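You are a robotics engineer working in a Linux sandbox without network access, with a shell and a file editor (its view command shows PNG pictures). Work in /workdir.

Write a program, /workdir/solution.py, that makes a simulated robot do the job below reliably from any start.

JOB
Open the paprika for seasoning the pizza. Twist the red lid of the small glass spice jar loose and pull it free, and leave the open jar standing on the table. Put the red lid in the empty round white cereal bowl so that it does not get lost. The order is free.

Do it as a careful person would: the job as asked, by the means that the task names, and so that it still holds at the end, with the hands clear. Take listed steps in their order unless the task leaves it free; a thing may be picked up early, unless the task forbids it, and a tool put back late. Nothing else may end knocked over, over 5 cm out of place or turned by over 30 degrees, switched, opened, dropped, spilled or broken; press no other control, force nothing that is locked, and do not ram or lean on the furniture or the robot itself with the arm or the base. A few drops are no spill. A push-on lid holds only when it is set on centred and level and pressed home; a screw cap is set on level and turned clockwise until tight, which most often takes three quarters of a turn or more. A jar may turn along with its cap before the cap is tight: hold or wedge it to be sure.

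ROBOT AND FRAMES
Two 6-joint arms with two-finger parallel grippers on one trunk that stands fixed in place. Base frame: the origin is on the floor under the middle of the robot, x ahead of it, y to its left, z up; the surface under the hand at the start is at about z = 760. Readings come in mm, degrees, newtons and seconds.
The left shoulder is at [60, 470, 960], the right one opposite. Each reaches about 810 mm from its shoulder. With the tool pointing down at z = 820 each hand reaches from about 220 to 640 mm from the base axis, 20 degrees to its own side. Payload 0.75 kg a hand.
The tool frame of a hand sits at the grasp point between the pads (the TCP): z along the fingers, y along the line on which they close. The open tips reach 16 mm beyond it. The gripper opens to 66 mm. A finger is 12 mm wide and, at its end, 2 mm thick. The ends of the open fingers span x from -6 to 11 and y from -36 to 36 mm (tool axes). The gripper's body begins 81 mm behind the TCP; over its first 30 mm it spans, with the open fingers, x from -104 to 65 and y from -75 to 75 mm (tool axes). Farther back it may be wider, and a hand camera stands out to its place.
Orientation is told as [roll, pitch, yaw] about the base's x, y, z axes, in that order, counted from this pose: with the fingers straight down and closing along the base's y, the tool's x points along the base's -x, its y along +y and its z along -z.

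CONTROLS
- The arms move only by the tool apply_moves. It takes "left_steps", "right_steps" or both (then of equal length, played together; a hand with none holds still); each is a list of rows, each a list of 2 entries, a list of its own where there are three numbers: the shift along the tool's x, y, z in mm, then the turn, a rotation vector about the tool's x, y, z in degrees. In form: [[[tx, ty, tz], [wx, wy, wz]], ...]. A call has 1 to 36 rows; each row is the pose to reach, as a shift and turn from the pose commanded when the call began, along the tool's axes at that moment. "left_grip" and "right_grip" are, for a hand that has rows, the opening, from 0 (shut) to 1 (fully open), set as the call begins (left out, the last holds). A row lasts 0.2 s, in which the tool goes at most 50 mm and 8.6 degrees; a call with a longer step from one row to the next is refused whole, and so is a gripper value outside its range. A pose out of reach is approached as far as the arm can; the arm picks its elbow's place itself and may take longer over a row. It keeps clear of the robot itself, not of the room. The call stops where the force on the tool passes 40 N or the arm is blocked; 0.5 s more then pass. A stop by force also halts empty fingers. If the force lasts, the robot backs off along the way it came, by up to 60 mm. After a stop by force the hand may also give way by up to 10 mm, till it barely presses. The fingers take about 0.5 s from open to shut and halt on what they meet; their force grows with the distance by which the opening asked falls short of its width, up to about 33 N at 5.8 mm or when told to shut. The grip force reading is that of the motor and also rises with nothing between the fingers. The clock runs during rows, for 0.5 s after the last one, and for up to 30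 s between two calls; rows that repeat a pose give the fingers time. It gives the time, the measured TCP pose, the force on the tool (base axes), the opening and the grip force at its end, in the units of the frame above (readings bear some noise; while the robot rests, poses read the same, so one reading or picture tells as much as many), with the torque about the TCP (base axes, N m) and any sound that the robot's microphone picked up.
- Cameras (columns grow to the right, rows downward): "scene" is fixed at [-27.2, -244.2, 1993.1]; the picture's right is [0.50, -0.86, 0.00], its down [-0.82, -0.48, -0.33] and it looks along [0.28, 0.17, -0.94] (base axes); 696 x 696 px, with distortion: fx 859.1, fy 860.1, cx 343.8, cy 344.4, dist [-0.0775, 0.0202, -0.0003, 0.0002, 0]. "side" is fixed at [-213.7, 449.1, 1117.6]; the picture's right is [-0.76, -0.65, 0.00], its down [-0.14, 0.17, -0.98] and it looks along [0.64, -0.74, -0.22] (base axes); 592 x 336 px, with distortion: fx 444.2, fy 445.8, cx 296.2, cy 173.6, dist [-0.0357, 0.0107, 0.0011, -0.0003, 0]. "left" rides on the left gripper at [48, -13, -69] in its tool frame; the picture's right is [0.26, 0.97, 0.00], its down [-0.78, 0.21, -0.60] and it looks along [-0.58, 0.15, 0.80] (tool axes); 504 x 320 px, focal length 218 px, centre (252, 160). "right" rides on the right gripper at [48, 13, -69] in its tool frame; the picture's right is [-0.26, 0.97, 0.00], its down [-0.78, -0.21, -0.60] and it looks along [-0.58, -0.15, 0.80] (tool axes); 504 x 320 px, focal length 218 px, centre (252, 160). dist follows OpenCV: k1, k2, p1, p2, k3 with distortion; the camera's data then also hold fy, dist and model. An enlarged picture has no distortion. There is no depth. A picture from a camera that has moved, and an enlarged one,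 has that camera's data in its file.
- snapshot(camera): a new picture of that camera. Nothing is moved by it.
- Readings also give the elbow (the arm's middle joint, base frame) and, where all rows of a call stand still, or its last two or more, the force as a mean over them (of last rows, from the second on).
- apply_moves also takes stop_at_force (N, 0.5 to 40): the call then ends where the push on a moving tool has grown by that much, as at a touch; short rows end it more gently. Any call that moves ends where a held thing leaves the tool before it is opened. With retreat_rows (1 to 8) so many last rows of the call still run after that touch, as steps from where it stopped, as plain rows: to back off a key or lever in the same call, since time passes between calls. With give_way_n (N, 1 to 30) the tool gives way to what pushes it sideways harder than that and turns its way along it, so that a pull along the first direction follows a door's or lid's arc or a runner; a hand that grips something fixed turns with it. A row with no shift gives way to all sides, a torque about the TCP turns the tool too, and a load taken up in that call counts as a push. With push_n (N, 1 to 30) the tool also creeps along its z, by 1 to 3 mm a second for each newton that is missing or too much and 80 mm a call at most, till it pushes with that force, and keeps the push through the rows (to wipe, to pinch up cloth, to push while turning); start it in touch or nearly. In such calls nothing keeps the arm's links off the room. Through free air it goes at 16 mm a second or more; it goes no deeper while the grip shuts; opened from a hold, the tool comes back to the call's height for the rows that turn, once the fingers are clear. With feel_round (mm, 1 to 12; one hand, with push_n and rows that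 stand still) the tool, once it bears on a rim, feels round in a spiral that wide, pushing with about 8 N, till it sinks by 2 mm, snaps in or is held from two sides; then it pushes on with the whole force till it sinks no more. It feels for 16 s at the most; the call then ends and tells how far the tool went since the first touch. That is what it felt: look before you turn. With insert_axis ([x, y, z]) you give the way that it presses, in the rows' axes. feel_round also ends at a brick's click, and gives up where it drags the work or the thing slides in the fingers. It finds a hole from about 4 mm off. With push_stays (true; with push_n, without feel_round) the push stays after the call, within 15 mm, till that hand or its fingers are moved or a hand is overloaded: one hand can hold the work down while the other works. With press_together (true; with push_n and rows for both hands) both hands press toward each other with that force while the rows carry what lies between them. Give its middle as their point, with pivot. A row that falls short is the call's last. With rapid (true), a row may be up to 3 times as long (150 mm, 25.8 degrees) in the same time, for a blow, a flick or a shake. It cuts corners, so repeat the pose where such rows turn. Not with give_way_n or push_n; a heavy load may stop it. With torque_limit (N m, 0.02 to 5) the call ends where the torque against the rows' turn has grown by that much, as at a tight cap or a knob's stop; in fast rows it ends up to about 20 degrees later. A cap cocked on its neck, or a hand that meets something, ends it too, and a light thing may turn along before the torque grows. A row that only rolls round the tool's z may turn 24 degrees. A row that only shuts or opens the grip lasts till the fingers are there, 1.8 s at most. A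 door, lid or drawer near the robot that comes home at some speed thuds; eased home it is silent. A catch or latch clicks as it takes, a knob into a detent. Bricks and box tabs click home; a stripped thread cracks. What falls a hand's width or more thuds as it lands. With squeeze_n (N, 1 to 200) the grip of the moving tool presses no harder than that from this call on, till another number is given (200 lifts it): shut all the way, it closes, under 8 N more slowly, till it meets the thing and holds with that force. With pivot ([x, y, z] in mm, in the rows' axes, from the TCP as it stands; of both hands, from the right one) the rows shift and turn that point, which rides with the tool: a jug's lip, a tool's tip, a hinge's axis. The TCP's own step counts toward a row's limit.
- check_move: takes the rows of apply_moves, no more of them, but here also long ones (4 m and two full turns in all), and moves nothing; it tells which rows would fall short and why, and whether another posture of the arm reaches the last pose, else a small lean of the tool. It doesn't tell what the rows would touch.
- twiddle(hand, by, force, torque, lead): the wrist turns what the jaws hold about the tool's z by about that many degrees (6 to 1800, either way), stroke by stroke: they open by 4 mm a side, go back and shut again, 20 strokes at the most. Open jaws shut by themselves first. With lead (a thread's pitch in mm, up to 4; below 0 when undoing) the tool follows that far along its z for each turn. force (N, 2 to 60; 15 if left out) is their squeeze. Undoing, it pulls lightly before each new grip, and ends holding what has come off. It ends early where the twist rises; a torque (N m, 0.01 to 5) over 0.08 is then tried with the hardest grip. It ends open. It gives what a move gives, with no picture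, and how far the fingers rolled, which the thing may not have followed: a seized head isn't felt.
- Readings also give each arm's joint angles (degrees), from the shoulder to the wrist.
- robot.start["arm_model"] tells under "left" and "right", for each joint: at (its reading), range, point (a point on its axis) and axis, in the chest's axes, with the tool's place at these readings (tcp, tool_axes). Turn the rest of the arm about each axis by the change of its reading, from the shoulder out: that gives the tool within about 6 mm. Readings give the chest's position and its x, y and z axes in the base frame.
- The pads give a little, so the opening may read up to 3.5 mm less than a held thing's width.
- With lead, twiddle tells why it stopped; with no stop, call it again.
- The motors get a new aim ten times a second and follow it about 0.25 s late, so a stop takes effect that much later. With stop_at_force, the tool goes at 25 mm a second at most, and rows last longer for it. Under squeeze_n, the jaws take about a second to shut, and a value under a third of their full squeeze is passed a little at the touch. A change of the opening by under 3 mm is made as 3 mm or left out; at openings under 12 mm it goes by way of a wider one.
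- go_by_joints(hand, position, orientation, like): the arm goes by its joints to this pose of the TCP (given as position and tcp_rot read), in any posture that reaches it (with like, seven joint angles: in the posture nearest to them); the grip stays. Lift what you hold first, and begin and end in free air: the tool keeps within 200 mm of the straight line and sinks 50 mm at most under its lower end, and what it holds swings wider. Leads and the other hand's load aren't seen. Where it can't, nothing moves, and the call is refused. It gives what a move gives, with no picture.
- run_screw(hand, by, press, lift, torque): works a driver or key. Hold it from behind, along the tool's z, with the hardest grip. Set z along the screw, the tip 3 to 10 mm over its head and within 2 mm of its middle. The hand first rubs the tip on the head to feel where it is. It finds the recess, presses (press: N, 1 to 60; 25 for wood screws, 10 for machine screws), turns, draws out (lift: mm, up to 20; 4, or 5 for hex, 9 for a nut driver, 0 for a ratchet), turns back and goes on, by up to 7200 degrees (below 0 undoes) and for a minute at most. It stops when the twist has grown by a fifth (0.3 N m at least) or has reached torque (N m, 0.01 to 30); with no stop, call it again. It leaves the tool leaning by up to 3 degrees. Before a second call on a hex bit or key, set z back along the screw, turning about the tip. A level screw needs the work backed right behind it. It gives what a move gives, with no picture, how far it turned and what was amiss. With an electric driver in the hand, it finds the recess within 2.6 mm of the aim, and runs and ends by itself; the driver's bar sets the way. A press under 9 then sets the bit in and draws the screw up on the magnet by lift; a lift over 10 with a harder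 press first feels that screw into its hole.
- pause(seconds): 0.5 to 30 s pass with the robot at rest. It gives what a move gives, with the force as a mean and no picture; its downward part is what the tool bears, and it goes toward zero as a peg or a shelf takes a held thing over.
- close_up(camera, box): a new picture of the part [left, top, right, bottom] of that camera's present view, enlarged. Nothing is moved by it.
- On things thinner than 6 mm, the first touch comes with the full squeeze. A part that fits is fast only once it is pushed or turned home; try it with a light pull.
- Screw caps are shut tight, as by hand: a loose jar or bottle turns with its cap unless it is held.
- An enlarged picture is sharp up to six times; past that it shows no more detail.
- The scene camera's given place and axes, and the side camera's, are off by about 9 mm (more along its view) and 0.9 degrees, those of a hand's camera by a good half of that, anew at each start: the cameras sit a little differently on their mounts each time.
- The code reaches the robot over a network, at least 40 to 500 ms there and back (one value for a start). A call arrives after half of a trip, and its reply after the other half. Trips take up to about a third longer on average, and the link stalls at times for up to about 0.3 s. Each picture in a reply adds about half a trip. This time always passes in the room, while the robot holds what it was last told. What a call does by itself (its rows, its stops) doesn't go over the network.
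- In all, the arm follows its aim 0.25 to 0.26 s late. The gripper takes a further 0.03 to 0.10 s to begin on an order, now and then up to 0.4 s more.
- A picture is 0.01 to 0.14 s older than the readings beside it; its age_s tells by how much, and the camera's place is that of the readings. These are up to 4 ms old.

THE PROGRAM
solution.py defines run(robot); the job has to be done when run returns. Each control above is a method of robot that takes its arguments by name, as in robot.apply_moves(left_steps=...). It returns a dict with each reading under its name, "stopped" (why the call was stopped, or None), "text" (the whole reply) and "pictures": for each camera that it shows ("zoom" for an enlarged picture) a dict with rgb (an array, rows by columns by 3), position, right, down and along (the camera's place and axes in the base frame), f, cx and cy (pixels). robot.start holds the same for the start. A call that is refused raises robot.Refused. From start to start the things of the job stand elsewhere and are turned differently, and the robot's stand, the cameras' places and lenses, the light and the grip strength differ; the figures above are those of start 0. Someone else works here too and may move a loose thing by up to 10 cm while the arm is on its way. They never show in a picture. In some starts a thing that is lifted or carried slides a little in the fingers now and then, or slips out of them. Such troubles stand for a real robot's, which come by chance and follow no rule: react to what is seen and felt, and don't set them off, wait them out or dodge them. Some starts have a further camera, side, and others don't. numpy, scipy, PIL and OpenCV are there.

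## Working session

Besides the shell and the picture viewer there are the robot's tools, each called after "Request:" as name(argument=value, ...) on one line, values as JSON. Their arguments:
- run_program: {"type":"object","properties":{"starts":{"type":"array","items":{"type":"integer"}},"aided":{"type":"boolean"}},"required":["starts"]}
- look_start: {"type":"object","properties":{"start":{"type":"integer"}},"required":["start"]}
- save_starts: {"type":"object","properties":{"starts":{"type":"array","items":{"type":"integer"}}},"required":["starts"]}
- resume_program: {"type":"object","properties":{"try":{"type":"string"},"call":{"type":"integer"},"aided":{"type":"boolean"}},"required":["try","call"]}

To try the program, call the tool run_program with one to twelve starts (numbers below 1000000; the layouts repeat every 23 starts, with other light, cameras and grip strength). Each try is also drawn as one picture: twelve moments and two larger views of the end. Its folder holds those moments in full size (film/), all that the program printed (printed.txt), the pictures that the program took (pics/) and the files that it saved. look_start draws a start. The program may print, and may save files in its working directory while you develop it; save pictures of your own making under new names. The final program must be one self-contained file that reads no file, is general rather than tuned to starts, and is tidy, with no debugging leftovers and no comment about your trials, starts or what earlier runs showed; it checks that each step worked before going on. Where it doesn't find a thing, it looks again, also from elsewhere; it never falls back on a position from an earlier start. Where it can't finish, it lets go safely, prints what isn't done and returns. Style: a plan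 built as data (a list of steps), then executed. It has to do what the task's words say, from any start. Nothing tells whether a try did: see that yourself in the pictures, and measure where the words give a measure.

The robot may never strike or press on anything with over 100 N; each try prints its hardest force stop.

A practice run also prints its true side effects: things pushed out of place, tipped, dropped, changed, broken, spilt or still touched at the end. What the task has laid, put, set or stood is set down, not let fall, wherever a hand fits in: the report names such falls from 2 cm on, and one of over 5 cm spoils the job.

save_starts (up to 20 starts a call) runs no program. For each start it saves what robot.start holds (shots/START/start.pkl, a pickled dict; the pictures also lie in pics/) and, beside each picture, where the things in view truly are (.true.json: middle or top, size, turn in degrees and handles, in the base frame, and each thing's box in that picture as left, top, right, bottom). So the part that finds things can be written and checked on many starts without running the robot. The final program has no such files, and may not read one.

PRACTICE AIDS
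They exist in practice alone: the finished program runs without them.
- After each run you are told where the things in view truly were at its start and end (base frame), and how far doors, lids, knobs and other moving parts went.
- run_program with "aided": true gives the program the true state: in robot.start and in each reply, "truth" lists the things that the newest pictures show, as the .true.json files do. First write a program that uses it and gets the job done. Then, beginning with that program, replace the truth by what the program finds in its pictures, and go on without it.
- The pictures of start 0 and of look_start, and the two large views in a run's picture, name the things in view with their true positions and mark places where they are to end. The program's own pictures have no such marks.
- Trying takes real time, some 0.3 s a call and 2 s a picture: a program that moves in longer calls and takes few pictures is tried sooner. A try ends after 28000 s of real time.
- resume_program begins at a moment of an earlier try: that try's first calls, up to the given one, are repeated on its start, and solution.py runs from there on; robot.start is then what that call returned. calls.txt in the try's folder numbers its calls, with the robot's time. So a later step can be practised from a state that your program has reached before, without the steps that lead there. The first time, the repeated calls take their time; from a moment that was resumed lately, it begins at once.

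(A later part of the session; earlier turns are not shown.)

View /tmp/m0.png

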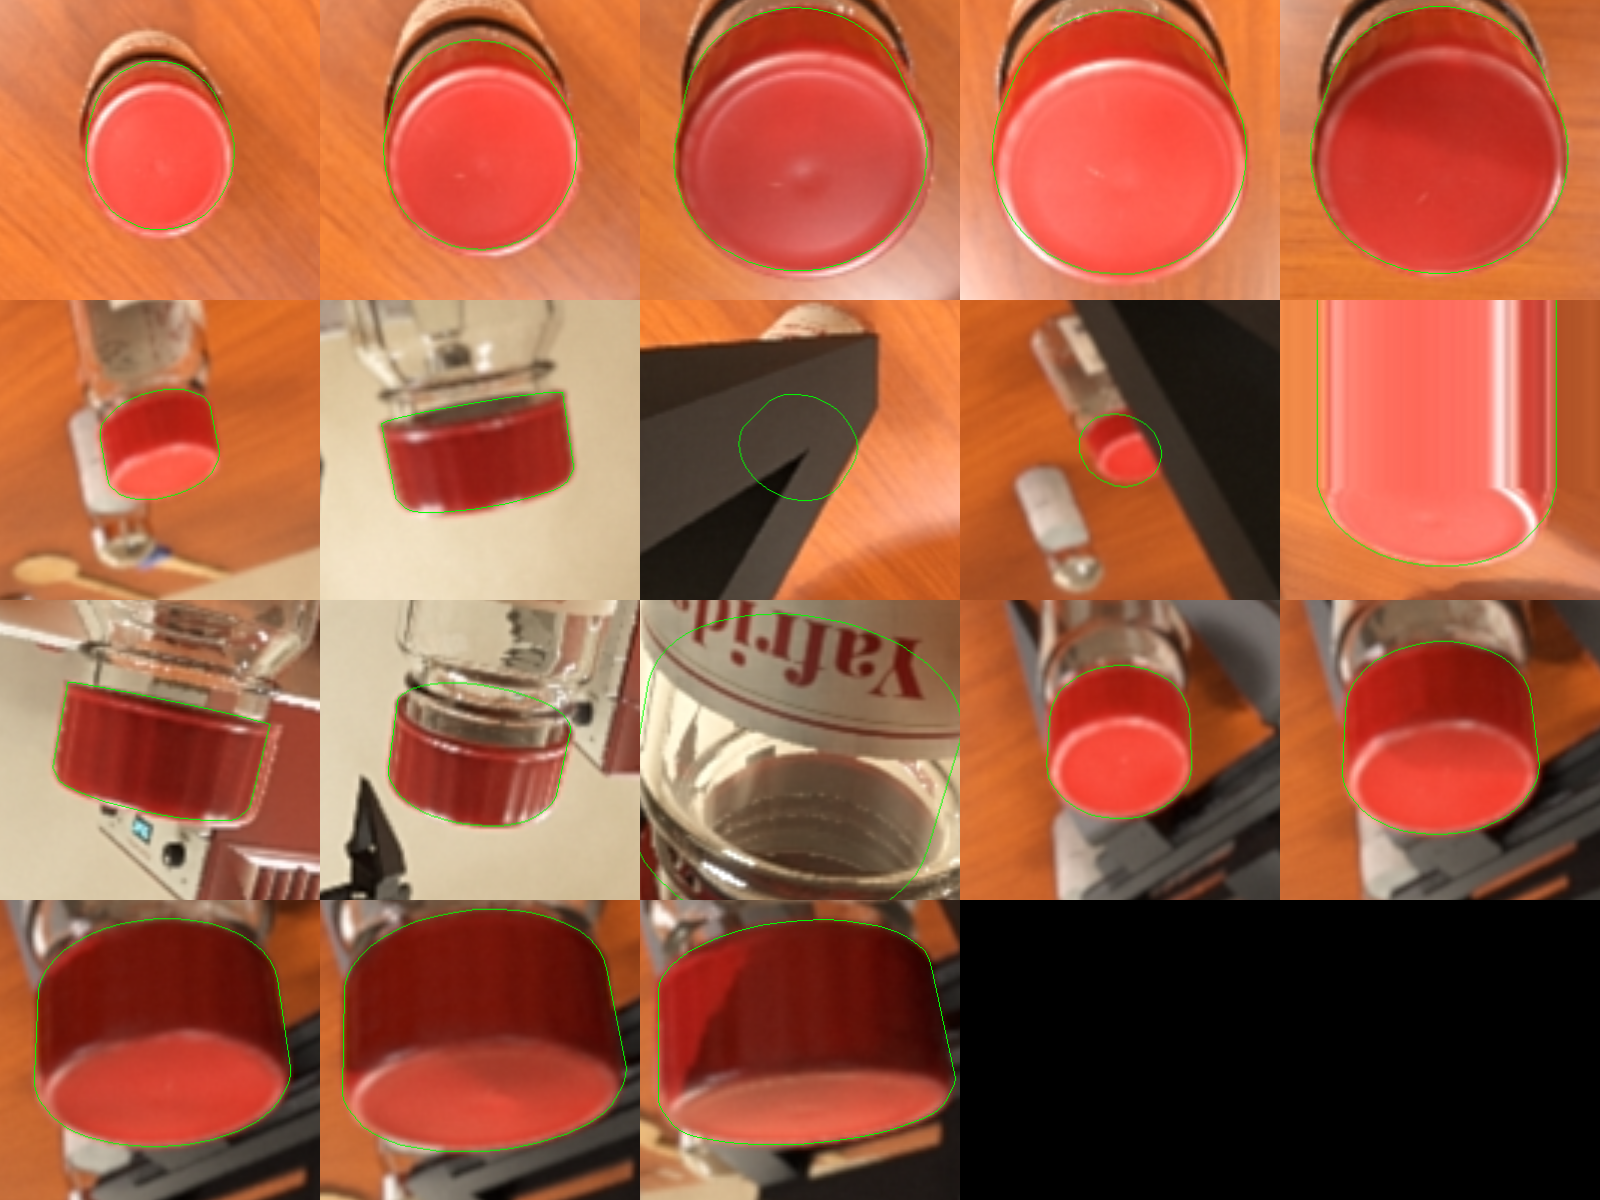

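```bash
cd /workdir; ls -la . dev runs; cat dev/core0.py; cat dev/e3.py
```

```text
.:
total 44
drwxr-xr-x  7 agent agent 4096 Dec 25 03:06 .
drwxr-xr-x 22 root  root  4096 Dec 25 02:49 ..
drwxr-xr-x  2 agent agent 4096 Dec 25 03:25 dev
drwxr-xr-x  2 agent agent 4096 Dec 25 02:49 pics
drwxr-xr-x  5 agent agent 4096 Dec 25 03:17 runs
drwxr-xr-x 42 agent agent 4096 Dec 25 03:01 shots
-rw-r--r--  1 agent agent 8444 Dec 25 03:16 solution.py
drwxr-xr-x  3 agent agent 4096 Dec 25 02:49 start0
-rw-r--r--  1 agent agent  561 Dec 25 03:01 tbl.py

dev:
total 84
drwxr-xr-x 2 agent agent 4096 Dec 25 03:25 .
drwxr-xr-x 7 agent agent 4096 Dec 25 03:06 ..
-rw-r--r-- 1 agent agent 2548 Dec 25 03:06 base.py
-rw-r--r-- 1 agent agent 1467 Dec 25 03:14 col.py
-rw-r--r-- 1 agent agent 7150 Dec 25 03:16 core0.py
-rw-r--r-- 1 agent agent 1192 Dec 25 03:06 e1.py
-rw-r--r-- 1 agent agent 1525 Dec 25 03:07 e2.py
-rw-r--r-- 1 agent agent 1294 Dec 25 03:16 e3.py
-rw-r--r-- 1 agent agent 1594 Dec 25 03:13 err.py
-rw-r--r-- 1 agent agent 1735 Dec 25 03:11 feas.py
-rw-r--r-- 1 agent agent 3627 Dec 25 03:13 fing.py
-rw-r--r-- 1 agent agent 1373 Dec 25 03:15 hh.py
-rw-r--r-- 1 agent agent 1473 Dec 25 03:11 kin.py
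-rw-r--r-- 1 agent agent  327 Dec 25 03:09 mont.py
-rw-r--r-- 1 agent agent 1449 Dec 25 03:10 rect.py
-rw-r--r-- 1 agent agent 1018 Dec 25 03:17 t1.py
-rw-r--r-- 1 agent agent  936 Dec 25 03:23 t2.py
-rw-r--r-- 1 agent agent 1275 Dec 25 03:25 t3.py
-rw-r--r-- 1 agent agent 6866 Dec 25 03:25 vis.py

runs:
total 20
drwxr-xr-x 5 agent agent 4096 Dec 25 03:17 .
drwxr-xr-x 7 agent agent 4096 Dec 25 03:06 ..
drwxr-xr-x 4 agent agent 4096 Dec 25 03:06 003_start17
drwxr-xr-x 4 agent agent 4096 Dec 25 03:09 004_start1
drwxr-xr-x 4 agent agent 4096 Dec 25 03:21 005_start1
import math, pickle
import cv2
import numpy as np
from scipy.ndimage import map_coordinates
from scipy.optimize import least_squares
from scipy.spatial.transform import Rotation

UP=np.array([0,0,1.]); DOWN=np.diag([-1.,1.,-1.])
def turn(axis,d): return Rotation.from_euler(axis,d,degrees=True).as_matrix()
def tool(heading,lean=0.): return turn('z',heading)@turn('y',-lean)@DOWN
def rotvec(R): return Rotation.from_matrix(R).as_rotvec(degrees=True)
SH={'left':np.array([60,470,960.]),'right':np.array([60,-470,960.])}
M={'left':-1,'right':1}
L1,L2,L3,OFF=305.9,300.,199.7,11.23
T=np.array([[0,0,1.],[0,1,0],[-1,0,0]])
def ik(h,p,R):
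    w=np.array(p)-R[:,2]*L3-SH[h]; r=math.hypot(w[0],w[1]); d=np.linalg.norm(w)
    if d>L1+L2-0.5: return None
    a=math.degrees(math.atan2(w[1],w[0]))
    up=math.degrees(math.atan2(w[2],r)+math.acos((L1*L1+d*d-L2*L2)/(2*L1*d)))
    bend=180-math.degrees(math.acos((L1*L1+L2*L2-d*d)/(2*L1*L2)))
    A=(turn('z',a)@turn('y',bend-up)).T@R@T.T
    q5,q6,q7=Rotation.from_matrix(A).as_euler('XYX',degrees=True)
    if abs(q5)>110: q5,q6,q7=q5-math.copysign(180,q5),-q6,q7-math.copysign(180,q7)
    m=M[h]
    return np.array([m*a,90-up-OFF,0,bend+OFF,m*q5,q6,m*q7])

class View:
    def __init__(s,pic,shift=0.):
        s.rgb=pic['rgb']; s.eye=np.array(pic['position'],float)+shift
        s.axes=np.array([pic['right'],pic['down'],pic['along']],float)
        s.focal=np.array([pic['f'],pic.get('fy',pic['f'])]); s.centre=np.array([pic['cx'],pic['cy']])
        s.k=list(pic.get('dist',[0,0]))[:2]
        f=cv2.GaussianBlur(s.rgb.astype(np.float32),(0,0),.8); s.r,g,b=f[...,0],f[...,1],f[...,2]
        ch=s.r-np.minimum(g,b); s.hue=(g-b)/np.maximum(ch,1); s.sat=ch/np.maximum(s.r,1)
    def project(s,P):
        q=(P-s.eye)@s.axes.T; u=q[...,:2]/np.maximum(q[...,2:],1.); r2=np.minimum((u*u).sum(-1,keepdims=True),2)
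        return u*(1+s.k[0]*r2+s.k[1]*r2*r2)*s.focal+s.centre
    def ray(s,px):
        d=(np.array(px,float)-s.centre)/s.focal; u=d
        for _ in range(4):
            r2=(u*u).sum(-1,keepdims=True); u=d/(1+s.k[0]*r2+s.k[1]*r2*r2)
        return u@s.axes[:2]+s.axes[2]
def sample(I,u): return map_coordinates(I,[u[...,1]-.5,u[...,0]-.5],order=1,mode='nearest')
def finger_edges():
    xa,xb,g=8.2,-1.4,32.6
    a=np.array([xa,g+2,16]); b=np.array([xa,g,16]); c=np.array([xb,g,16]); da=np.array([.21,.41,-1]); dc=np.array([-.344,.09,-1])
    runs=[np.linspace(a+20*da,a+2*da,10),np.linspace(.8*b+.2*c,.2*b+.8*c,10),np.linspace(c+2*dc,c+24*dc,10)]
    return np.array([r*[1,s,1] for s in(-1,1) for r in runs])
def calibrate(view,p,R):
    P=finger_edges()@R.T+p; u=view.project(P); d=u[:,-1]-u[:,0]; d/=np.linalg.norm(d,axis=1,keepdims=True)
    N=np.repeat(d[:,::-1]*[1,-1]*np.repeat([1,-1],3)[:,None],10,0); P=P.reshape(-1,3)
    L=np.log(view.r+20); g=np.arange(-14,14.1,1.); G=np.stack(np.meshgrid(g,g[4:-4],g),-1).reshape(-1,3)@R.T
    u=view.project(P[None]-G[:,None]); t=G[np.minimum(sample(L,u+2*N)-sample(L,u-2*N),.8).mean(1).argmax()]
    for reach in(4,2.5):
        U=view.project(P-t); s=np.arange(-reach,reach+.01,.25); v=sample(view.r,U[:,None]+N[:,None]*s[:,None])
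        gr=v[:,4:]-v[:,:-4]; E=U+N*s[2:-2][gr.argmax(1)][:,None]
        sol=least_squares(lambda x:((E-view.project(P-x))*N).sum(1),t,loss='soft_l1',f_scale=.4); t=sol.x
    return R.T@t,np.mean(abs(sol.fun)<.8)
A=np.linspace(0,2*np.pi,48,endpoint=False); RING=np.stack([np.cos(A),np.sin(A),0*A],1)
LID=np.vstack([RING*r+[0,0,z] for r,z in((19.4,-9),(19.4,7),(18,9))])
def fit_lid(view,near,R=np.eye(3)):
    mask=((view.hue<.2)&(view.sat>.3)&(view.r>45)).astype(np.uint8)
    mask=cv2.morphologyEx(mask,cv2.MORPH_OPEN,np.ones((3,3),np.uint8))
    H,W=mask.shape; out=[]
    for c in cv2.findContours(mask,cv2.RETR_EXTERNAL,cv2.CHAIN_APPROX_NONE)[0]:
        if cv2.contourArea(c)<150: continue
        u=c[:,0]+.5; mid=u.mean(0); o=u-mid; o/=np.linalg.norm(o,axis=1,keepdims=True)
        free=(u>2).all(1)&(u<[W-2,H-2]).all(1)&(sample(view.sat,u+3*o)>.15)
        if free.sum()<20: continue
        u=u[free]+.5*o[free]
        def res(x):
            sup=(view.project(LID@R.T+x)@RING[:,:2].T).max(0)
            return (u@RING[:,:2].T-sup).max(1)
        x0=view.eye+view.ray(mid)*20*view.focal[0]/math.sqrt(cv2.contourArea(c)/math.pi)
        if np.linalg.norm(x0-near)>150: continue
        sol=least_squares(res,x0,loss='cauchy',f_scale=.7)
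        out.append((np.linalg.norm(sol.x-near),sol.x,np.mean(abs(sol.fun)<1.2),free.mean()))
    return min(out,key=lambda t:t[0])[1:] if out else None

LOG=[]
class Bot:
    def __init__(s,robot):
        s.r=robot; s.last=robot.start; s.n=0; s.cmd={h:s.pose(h) for h in SH}; s.cal={}
        LOG.append(('start',{},robot.start))
    def pose(s,h):
        return np.array(s.last[h+'_position']), turn('xyz',s.last[h+'_tcp_rot'])@DOWN
    def call(s,name,**k):
        r=getattr(s.r,name)(**k); s.n+=1
        if 'left_position' in r: s.last=r
        LOG.append((name,k,r)); return r
    def show(s,h,tag):
        r=s.last; p1,R1=s.pose(h); p,R=s.cmd[h]
        print(s.n,h[0],tag,'at',p1,'err',np.round(p1-p,1),np.round(rotvec(R1@R.T),1),'F',r[h+'_ft_force'],'M',r[h+'_moment'],'gap',r[h+'_finger_gap'],r['stopped'] or '',r.get('sound',''))
    def go(s,h,p,R,v=25,w=6,grip=None,hold=2,tag='go',**k):
        p=np.array(p,float); p0,R0=s.cmd[h]; d=R0.T@(p-p0); rv=rotvec(R0.T@R)
        n=max(1,math.ceil(np.linalg.norm(d)/v),math.ceil(np.linalg.norm(rv)/w))
        rows=[[(d*i/n).tolist(),(rv*i/n).tolist()] for i in range(1,n+1)]
        k[h+'_steps']=rows+rows[-1:]*hold
        if grip is not None: k[h+'_grip']=grip
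        r=s.call('apply_moves',**k); s.cmd[h]=(p,R); s.show(h,tag)
        if r['stopped']: s.cmd[h]=s.pose(h)
        return r
    def joints(s,h,p,R):
        q=ik(h,p,R); r=s.call('go_by_joints',hand=h,position=list(map(float,p)),orientation=Rotation.from_matrix(R@DOWN).as_euler('xyz',degrees=True).tolist(),like=q.tolist())
        s.cmd[h]=(np.array(p,float),R); s.show(h,'joints'); print('   q',q.round(),r[h+'_joint angles']); return r
    def grip(s,h,g,**k): return s.go(h,*s.cmd[h],grip=g,hold=4,tag='grip',**k)
    def look(s,h):
        s.call('pause',seconds=.5)
        pic=s.call('snapshot',camera=h)['pictures'][h]; p,R=s.pose(h)
        if h not in s.cal:
            s.cal[h],q=calibrate(View(pic),p,R); print('cal',h,s.cal[h].round(1),q)
        return View(pic,R@s.cal[h])
    def lid(s,h,near):
        f=fit_lid(s.look(h),near); print('   lid',h,f[0].round(1),round(f[1],2),round(f[2],2),'tcp',s.pose(h)[0]); return f[0]
    def zoom(s,cam,pt,half):
        v=View(s.r.start['pictures'][cam]); u=v.project(np.array(pt,float)); hw=half*v.focal[0]/((pt-v.eye)@v.axes[2]); H,W=v.r.shape
        return s.call('close_up',camera=cam,box=[max(0,int(u[0]-hw)),max(0,int(u[1]-hw)),min(W,int(u[0]+hw)),min(H,int(u[1]+hw))])
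def truth(r,name):
    for t in r['truth']:
        if t['name']==name: return t
def dump(): pickle.dump(LOG,open('log.pkl','wb'))
def tr(b):
    r=b.call('snapshot',camera='side'); print('   TRUE',[(t['name'],t['centre'],t['yaw'],t['tilt']) for t in r['truth'] if t['name'] in('lid','spice jar')])
def run(robot):
    b=Bot(robot)
    J=np.array(truth(robot.start,'lid')['centre'])
    try:
        b.go('right',[330,-250,1030],tool(60))
        b.go('left',[330,200,1030],tool(-40))
        b.look('left'); b.look('right')
        Rh=tool(-70,68); z=Rh[:,2]
        b.joints('left',J-z*60+[0,0,60],Rh)
        L=b.lid('left',J)
        b.go('left',L-z*60+[0,0,-10],Rh); L=b.lid('left',L)
        b.go('left',L-z*45+[0,0,-50],Rh); L=b.lid('left',L)
        b.go('left',L+[0,0,-52],Rh,v=12); b.look('left')
        b.grip('left',0); tr(b)
        Rt=tool(70,30); z=Rt[:,2]
        b.go('right',J-z*90+[0,0,20],Rt); L=b.lid('right',J)
        b.go('right',L-z*45,Rt); L=b.lid('right',L)
        b.go('right',L-z*15,Rt,v=10); L=b.lid('right',L)
        b.go('right',L-z*7,Rt,v=10); L=b.lid('right',L)
        print('grasp call',b.n)
        b.zoom('side',J,110)
        for k in range(6):
            b.grip('right',0); 
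            Rt=tool(115,30)
            b.go('right',L-Rt[:,2]*7,Rt,w=4,tag='twist'); b.show('left','hold'); tr(b)
            if k==0: b.zoom('side',J,110)
            b.grip('right',.8)
            Rt=tool(70,30)
            b.go('right',L-Rt[:,2]*7,Rt,tag='back'); L=b.lid('right',L); b.go('right',L-Rt[:,2]*7,Rt)
        b.zoom('side',J,110)
    finally:
        dump()
```

```bash
cd /workdir; cat dev/vis.py; cat dev/t3.py; cat dev/hh.py; cat dev/kin.py; cat dev/rect.py; cat dev/mont.py
```

```text
import math
import cv2
import numpy as np
from scipy.ndimage import map_coordinates
from scipy.optimize import least_squares
from scipy.spatial.transform import Rotation

UP = np.array([0.0, 0.0, 1.0])
ANGLES = np.linspace(0, 2 * np.pi, 48, endpoint=False)
RING = np.stack([np.cos(ANGLES), np.sin(ANGLES), 0 * ANGLES], 1)


def lathe(*profile):
    return np.vstack([RING * radius + UP * height for radius, height in profile])


def spin(vector):
    return Rotation.from_rotvec(vector, degrees=True).as_matrix()


LID = lathe((19.4, -9), (19.4, 7), (18, 9))


class View:
    def __init__(self, picture, shift=0.0, twist=np.eye(3)):
        self.eye = np.array(picture["position"], float) + shift
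        self.axes = np.array([picture[k] for k in ("right", "down", "along")], float) @ twist.T
        self.focal = np.array([picture["f"], picture.get("fy", picture["f"])])
        self.centre = np.array([picture["cx"], picture["cy"]])
        self.lens = list(picture.get("dist", (0, 0)))[:2]
        self.rgb = cv2.GaussianBlur(picture["rgb"].astype(np.float32), (0, 0), 0.8)
        self.size = np.array(self.rgb.shape[1::-1])
        r, g, b = self.rgb.transpose(2, 0, 1)
        chroma = r - np.minimum(g, b)
        self.hue = (g - b) / np.maximum(chroma, 1)
        self.sat = chroma / np.maximum(r, 1)
        self.red = (abs(self.hue) < 0.2) & (self.sat > 0.3) & (r > 45)

    def bulge(self, u):
        r2 = np.minimum((u * u).sum(-1, keepdims=True), 2)
        return 1 + self.lens[0] * r2 + self.lens[1] * r2 * r2

    def project(self, points):
        q = (points - self.eye) @ self.axes.T
        u = q[..., :2] / np.maximum(q[..., 2:], 1.0)
        return u * self.bulge(u) * self.focal + self.centre

    def ray(self, pixels):
        u = seen = (np.asarray(pixels, float) - self.centre) / self.focal
        for _ in range(4):
            u = seen / self.bulge(u)
        return u @ self.axes[:2] + self.axes[2]

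    def inside(self, pixels, border=1):
        return ((pixels > border) & (pixels < self.size - border)).all(-1)

    def pick(self, image, pixels):
        index = np.clip(pixels, 0, self.size - 1).astype(int)
        return image[index[..., 1], index[..., 0]]

    def edges(self, pixels, normals, reach):
        steps = np.arange(-reach, reach + 0.01, 0.25)
        at = (pixels[:, None] + normals[:, None] * steps[:, None] - 0.5).astype(np.float32)
        colour = cv2.remap(self.rgb, at[..., 0], at[..., 1], cv2.INTER_LINEAR, borderMode=cv2.BORDER_REPLICATE)
        inner = colour[:, :4].mean(1, keepdims=True)
        change = colour[:, -4:].mean(1, keepdims=True) - inner
        contrast = np.linalg.norm(change, axis=2)
        share = ((colour - inner) * change).sum(2) / np.maximum(contrast, 1) ** 2
        last = len(steps) - 1 - (share < 0.5)[:, ::-1].argmax(1)
        return pixels + normals * (steps[last] + 0.125)[:, None], contrast[:, 0]


def outline(view, body, count=48):
    pixels = view.project(body)
    order = cv2.convexHull(pixels.astype(np.float32), returnPoints=False)[:, 0]
    order = np.append(order, order[0])
    along = np.append(0, np.cumsum(np.linalg.norm(np.diff(pixels[order], axis=0), axis=1)))
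    at = np.linspace(0, along[-1], count, endpoint=False)
    points = np.stack([np.interp(at, along, column) for column in body[order].T], 1)
    pixels = view.project(points)
    normals = (np.roll(pixels, -1, 0) - np.roll(pixels, 1, 0))[:, ::-1] * [1, -1]
    return points, normals / np.maximum(np.linalg.norm(normals, axis=1, keepdims=True), 1e-6)


def grid(*spans):
    return np.stack(np.meshgrid(*[np.arange(-s, s + 1e-6, step) for s, step in spans]), -1).reshape(-1, len(spans))


def fingertip_edges():
    outer, front, back = np.array([[8.5, 34.4, 16], [8.5, 32.4, 16], [-1.1, 32.4, 16]])
    front_run, back_run = np.array([[0.21, 0.41, -1], [-0.344, 0.09, -1]])
    runs = [np.linspace(outer + 20 * front_run, outer + 2 * front_run, 10),
            np.linspace(0.8 * front + 0.2 * back, 0.2 * front + 0.8 * back, 10),
            np.linspace(back + 2 * back_run, back + 24 * back_run, 10)]
    return np.array([run * [1, side, 1] for side in (-1, 1) for run in runs])


def calibrate(view, tcp, axes):
    points = fingertip_edges() @ axes.T + tcp
    along = view.project(points[:, -1]) - view.project(points[:, 0])
    normals = along[:, ::-1] * [1, -1] * np.repeat([1, -1], 3)[:, None]
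    normals = np.repeat(normals / np.linalg.norm(normals, axis=1, keepdims=True), 10, 0)
    points = points.reshape(-1, 3)
    light = np.log(view.rgb[..., 0] + 20)
    shifts = grid((15, 1), (11, 1), (15, 1.5)) @ axes.T
    pixels = view.project(points - shifts[:, None])
    step = view.pick(light, pixels + 2 * normals) - view.pick(light, pixels - 2 * normals)
    x = np.append(shifts[np.minimum(step, 0.8).mean(1).argmax()], np.zeros(3))

    def place(x):
        return view.project((points - view.eye - x[:3]) @ spin(x[3:]) + view.eye)

    for reach in (5, 3.5):
        found = view.edges(place(x), normals, reach)[0]
        fit = least_squares(lambda x: np.append(((found - place(x)) * normals).sum(1), x[3:]),
                            x, loss="soft_l1", f_scale=0.4)
        x = fit.x
    return axes.T @ x[:3], axes.T @ x[3:], np.mean(abs(fit.fun[:-3]) < 0.8)


def fit_lid(view, near, span, lie=np.eye(3)):
    body = LID @ lie.T
    points, normals = outline(view, body + near, 32)
    distance = np.linalg.norm(near - view.eye)
    ahead = (near - view.eye) / distance
    across = np.cross(view.axes[1], ahead)
    across /= np.linalg.norm(across)
    step = max(1.8 * distance / view.focal[0], span / 20)
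    shifts = grid((span, step), (span, step), (span, span / 3)) @ [across, np.cross(ahead, across), ahead]
    pixels = view.project(points + shifts[:, None])
    inner, outer = pixels - 2.5 * normals, pixels + 2.5 * normals
    contrast = np.linalg.norm(view.pick(view.rgb, inner) - view.pick(view.rgb, outer), axis=2)
    edge = np.where(view.pick(view.red, outer), 0.7 * np.minimum(contrast / 50, 1), 1)
    score = (view.pick(view.red, inner) * edge * view.inside(outer)).mean(1)
    x = np.append(near + shifts[score.argmax()], [0, 0])
    for reach in (6, 4, 3.5):
        tilt = spin([*x[3:], 0])
        points, normals = outline(view, body @ tilt.T + x[:3])
        local = (points - x[:3]) @ tilt
        found, contrast = view.edges(view.project(points), normals, reach)
        use = (contrast > 15) & view.inside(found, 3) & view.pick(view.red, found - 3 * normals)

        def misfit(x):
            pixels = view.project(local @ spin([*x[3:], 0]).T + x[:3])
            return np.concatenate([((found - pixels) * normals).sum(1) * use, (x[:3] - near) / (2 * span), x[3:] / 6])

        fit = least_squares(misfit, x, loss="cauchy", f_scale=0.7)
        x = fit.x
    return x[:3], x[3:], np.mean((abs(fit.fun[:-5]) < 1.2) & use), score.max()
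exec(open('/workdir/dev/vis.py').read())
import pickle,sys,time
DOWN=np.diag([-1.,1.,-1.]); np.set_printoptions(precision=1,suppress=True)
ims=[]
for run,J,lim in (('runs/004_start1',[338,48,854.],99),('runs/005_start1',[348,48,854.],42)):
  log=pickle.load(open(run+'/log.pkl','rb')); cal={}
  for i,(n,k,r) in enumerate(log[:lim]):
    if 'left_position' in r: last=r
    if n in('snapshot',) and k['camera'] in('left','right'):
        h=k['camera']; pic=list(r['pictures'].values())[0]; p=np.array(last[h+'_position']); R=Rotation.from_euler('xyz',last[h+'_tcp_rot'],degrees=True).as_matrix()@DOWN
        c=calibrate(View(pic),p,R); cal.setdefault(h,c)
        v=View(pic,R@cal[h][0],spin(R@cal[h][1])); t=time.time(); f=fit_lid(v,np.array(J),20)
        print(i,h,'cal',c[0],c[1],round(c[2],2),'| tcp',p,'lid',f[0],f[1],round(f[2],2),round(f[3],2),round(time.time()-t,2))
        im=cv2.resize(pic['rgb'],None,fx=3,fy=3)
        cv2.polylines(im,[cv2.convexHull(np.round(v.project(LID@spin([*f[1],0]).T+f[0])*3-.5).astype(np.int32))],True,(0,255,0))
        ims.append(cv2.getRectSubPix(im,(320,300),tuple(map(float,v.project(f[0])*3))))
ims+=[ims[0]*0]*(-len(ims)%5)
cv2.imwrite('/tmp/m0.png',np.vstack([np.hstack(ims[i:i+5]) for i in range(0,len(ims),5)])[...,::-1])
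import sys; sys.path.insert(0,'/workdir/dev')
from kin import *
from scipy.spatial import cKDTree
def box(x,y,z,step=5):
    g=[np.linspace(a,b,max(2,int(np.ceil((b-a)/step))+1)) for a,b in(x,y,z)]
    return np.stack(np.meshgrid(*g),-1).reshape(-1,3)
def hand(side,gap):
    P=[]
    for z in np.arange(16,-73,-4):
        d=16-z; x0=max(-30,-1.5-.36*d); x1=min(27,8+.28*d); y0=gap/2+.09*d; y1=gap/2+min(28,2+.42*d)
        for s in(-1,1): P.append(box((x0,x1),(y0,y1),(z,z))*[1,s,1])
    P+=[box((-22,17),(-77,77),(-103,-72)),box((-36,28),(-45,45),(-105,-98)),box((38,63),(2,24),(-97,-72))*[1,side,1],box((15,40),(2,15),(-97,-85))*[1,side,1],
        box((-42,17),(-30,30),(-140,-90)),box((-45,25),(-40,40),(-235,-140),10),box((-75,-40),(-15,15),(-142,-120))]
    P.append(box((-24,24),(-22,22),(-13,13))@ry(25).T+[-92,0,-121])
    return np.vstack(P)
if __name__=='__main__':
  print(np.round(box((-24,24),(0,0),(-13,13),99)@ry(25).T+[-92,0,-121]))
  H=hand(-1,43); Tw=hand(1,52)
  rel=np.arange(60,301,15)
  for tilt,zg in((15,810),(22,800),(30,797),(38,797)):
    t=cKDTree(H@tool(0,90-tilt).T+[0,0,zg])
    print('tilt',tilt,'low',round((H@tool(0,90-tilt).T)[:,2].min()+zg)); print('      ',' '.join(f'{r:4d}' for r in rel))
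    for lean in(0,10,20,30,40,50):
        print(f'{lean:6d}',' '.join(f'{t.query(Tw@tool(r,lean).T+[0,0,862])[0].min():4.0f}' for r in rel))
import numpy as np, math
from scipy.spatial.transform import Rotation as Rot
DOWN=np.diag([-1.,1.,-1.])
def rx(d): return Rot.from_euler('x',d,degrees=True).as_matrix()
def rz(d): return Rot.from_euler('z',d,degrees=True).as_matrix()
def ry(d): return Rot.from_euler('y',d,degrees=True).as_matrix()
def tool(heading,lean=0.,roll=0.): return rz(heading)@ry(-lean)@DOWN@rz(roll)
SH={'left':np.array([60,470,960.]),'right':np.array([60,-470,960.])}
M={'left':-1,'right':1}
L1,L2,L3,OFF=305.9,300.,199.7,11.23
T=np.array([[0,0,1.],[0,1,0],[-1,0,0]])
def ik(h,p,R,flip=False):
    w=np.array(p)-R[:,2]*L3-SH[h]; r=math.hypot(w[0],w[1]); d=np.linalg.norm(w)
    if d>L1+L2-0.5: return None
    a=math.degrees(math.atan2(w[1],w[0]))
    up=math.degrees(math.atan2(w[2],r)+math.acos((L1*L1+d*d-L2*L2)/(2*L1*d)))
    bend=180-math.degrees(math.acos((L1*L1+L2*L2-d*d)/(2*L1*L2)))
    q2=90-up-OFF; q4=bend+OFF
    A=(rz(a)@ry(bend-up)).T@R@T.T
    q5,q6,q7=Rot.from_matrix(A).as_euler('XYX',degrees=True)
    if flip: q5,q6,q7=q5-math.copysign(180,q5),-q6,q7-math.copysign(180,q7)
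    m=M[h]
    return np.array([m*a,q2,0,q4,m*q5,q6,m*q7])
if __name__=='__main__':
    import pickle
    for n,k,r in pickle.load(open('runs/004_start1/log.pkl','rb'))[::5]:
        if 'left_position' in r:
            for h in SH:
                R=Rot.from_euler('xyz',r[h+'_tcp_rot'],degrees=True).as_matrix()@DOWN
                print(h,np.round(ik(h,r[h+'_position'],R)-r[h+'_joint angles'],1))
import pickle, numpy as np, cv2, sys, json, glob
def proj(pic,P):
    d=P-pic['position']; z=d@pic['along']
    x=d@pic['right']/z; y=d@pic['down']/z
    k=pic.get('dist',np.zeros(5)); r2=x*x+y*y; g=1+k[0]*r2+k[1]*r2*r2
    return np.stack([pic['cx']+pic['f']*x*g,pic['cy']+pic.get('fy',pic['f'])*y*g],-1)
def top(pic,z,x0=100,x1=750,y0=-450,y1=450,s=2.):
    xs=np.arange(x1,x0,-s); ys=np.arange(y1,y0,-s)
    X,Y=np.meshgrid(xs,ys,indexing='ij')
    uv=proj(pic,np.stack([X,Y,np.full_like(X,z)],-1)).astype(np.float32)
    return cv2.remap(pic['rgb'],uv[...,0]-.5,uv[...,1]-.5,cv2.INTER_LINEAR)
def things(s):
    th={}
    for f in glob.glob(f'/workdir/shots/{s}/pics/*.true.json'):
        for t in json.load(open(f))['things']: th[t['name']]=t
    return th
if __name__=='__main__':
    ims=[]
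    for s,z in [(0,760),(7,760),(17,760),(18,760),(16,760),(15,760),(0,833),(18,833),(13,833)]:
        st=pickle.load(open(f'shots/{s}/start.pkl','rb'))
        im=top(st['pictures']['scene'],z).copy()
        for x in range(100,750,50):
            cv2.line(im,(0,(750-x)//2),(12,(750-x)//2),(0,255,0)); cv2.putText(im,str(x),(14,(750-x)//2+4),0,.35,(0,255,0))
        for y in range(-400,450,100):
            cv2.putText(im,str(y),((450-y)//2-10,320),0,.35,(0,255,0))
        cv2.putText(im,f'{s} z={z}',(60,20),0,.6,(0,255,255))
        ims.append(im)
    cv2.imwrite('/tmp/m0.png',np.vstack([np.hstack(ims[i:i+3]) for i in (0,3,6)])[...,::-1])
import sys
from PIL import Image
out=sys.argv[1]; cols=int(sys.argv[2]); fs=sys.argv[3:]
ims=[Image.open(f).convert('RGB') for f in fs]
w=max(i.width for i in ims); h=max(i.height for i in ims)
W=Image.new('RGB',(w*cols,h*((len(ims)+cols-1)//cols)))
for i,im in enumerate(ims): W.paste(im,((i%cols)*w,(i//cols)*h))
W.save(out)
```

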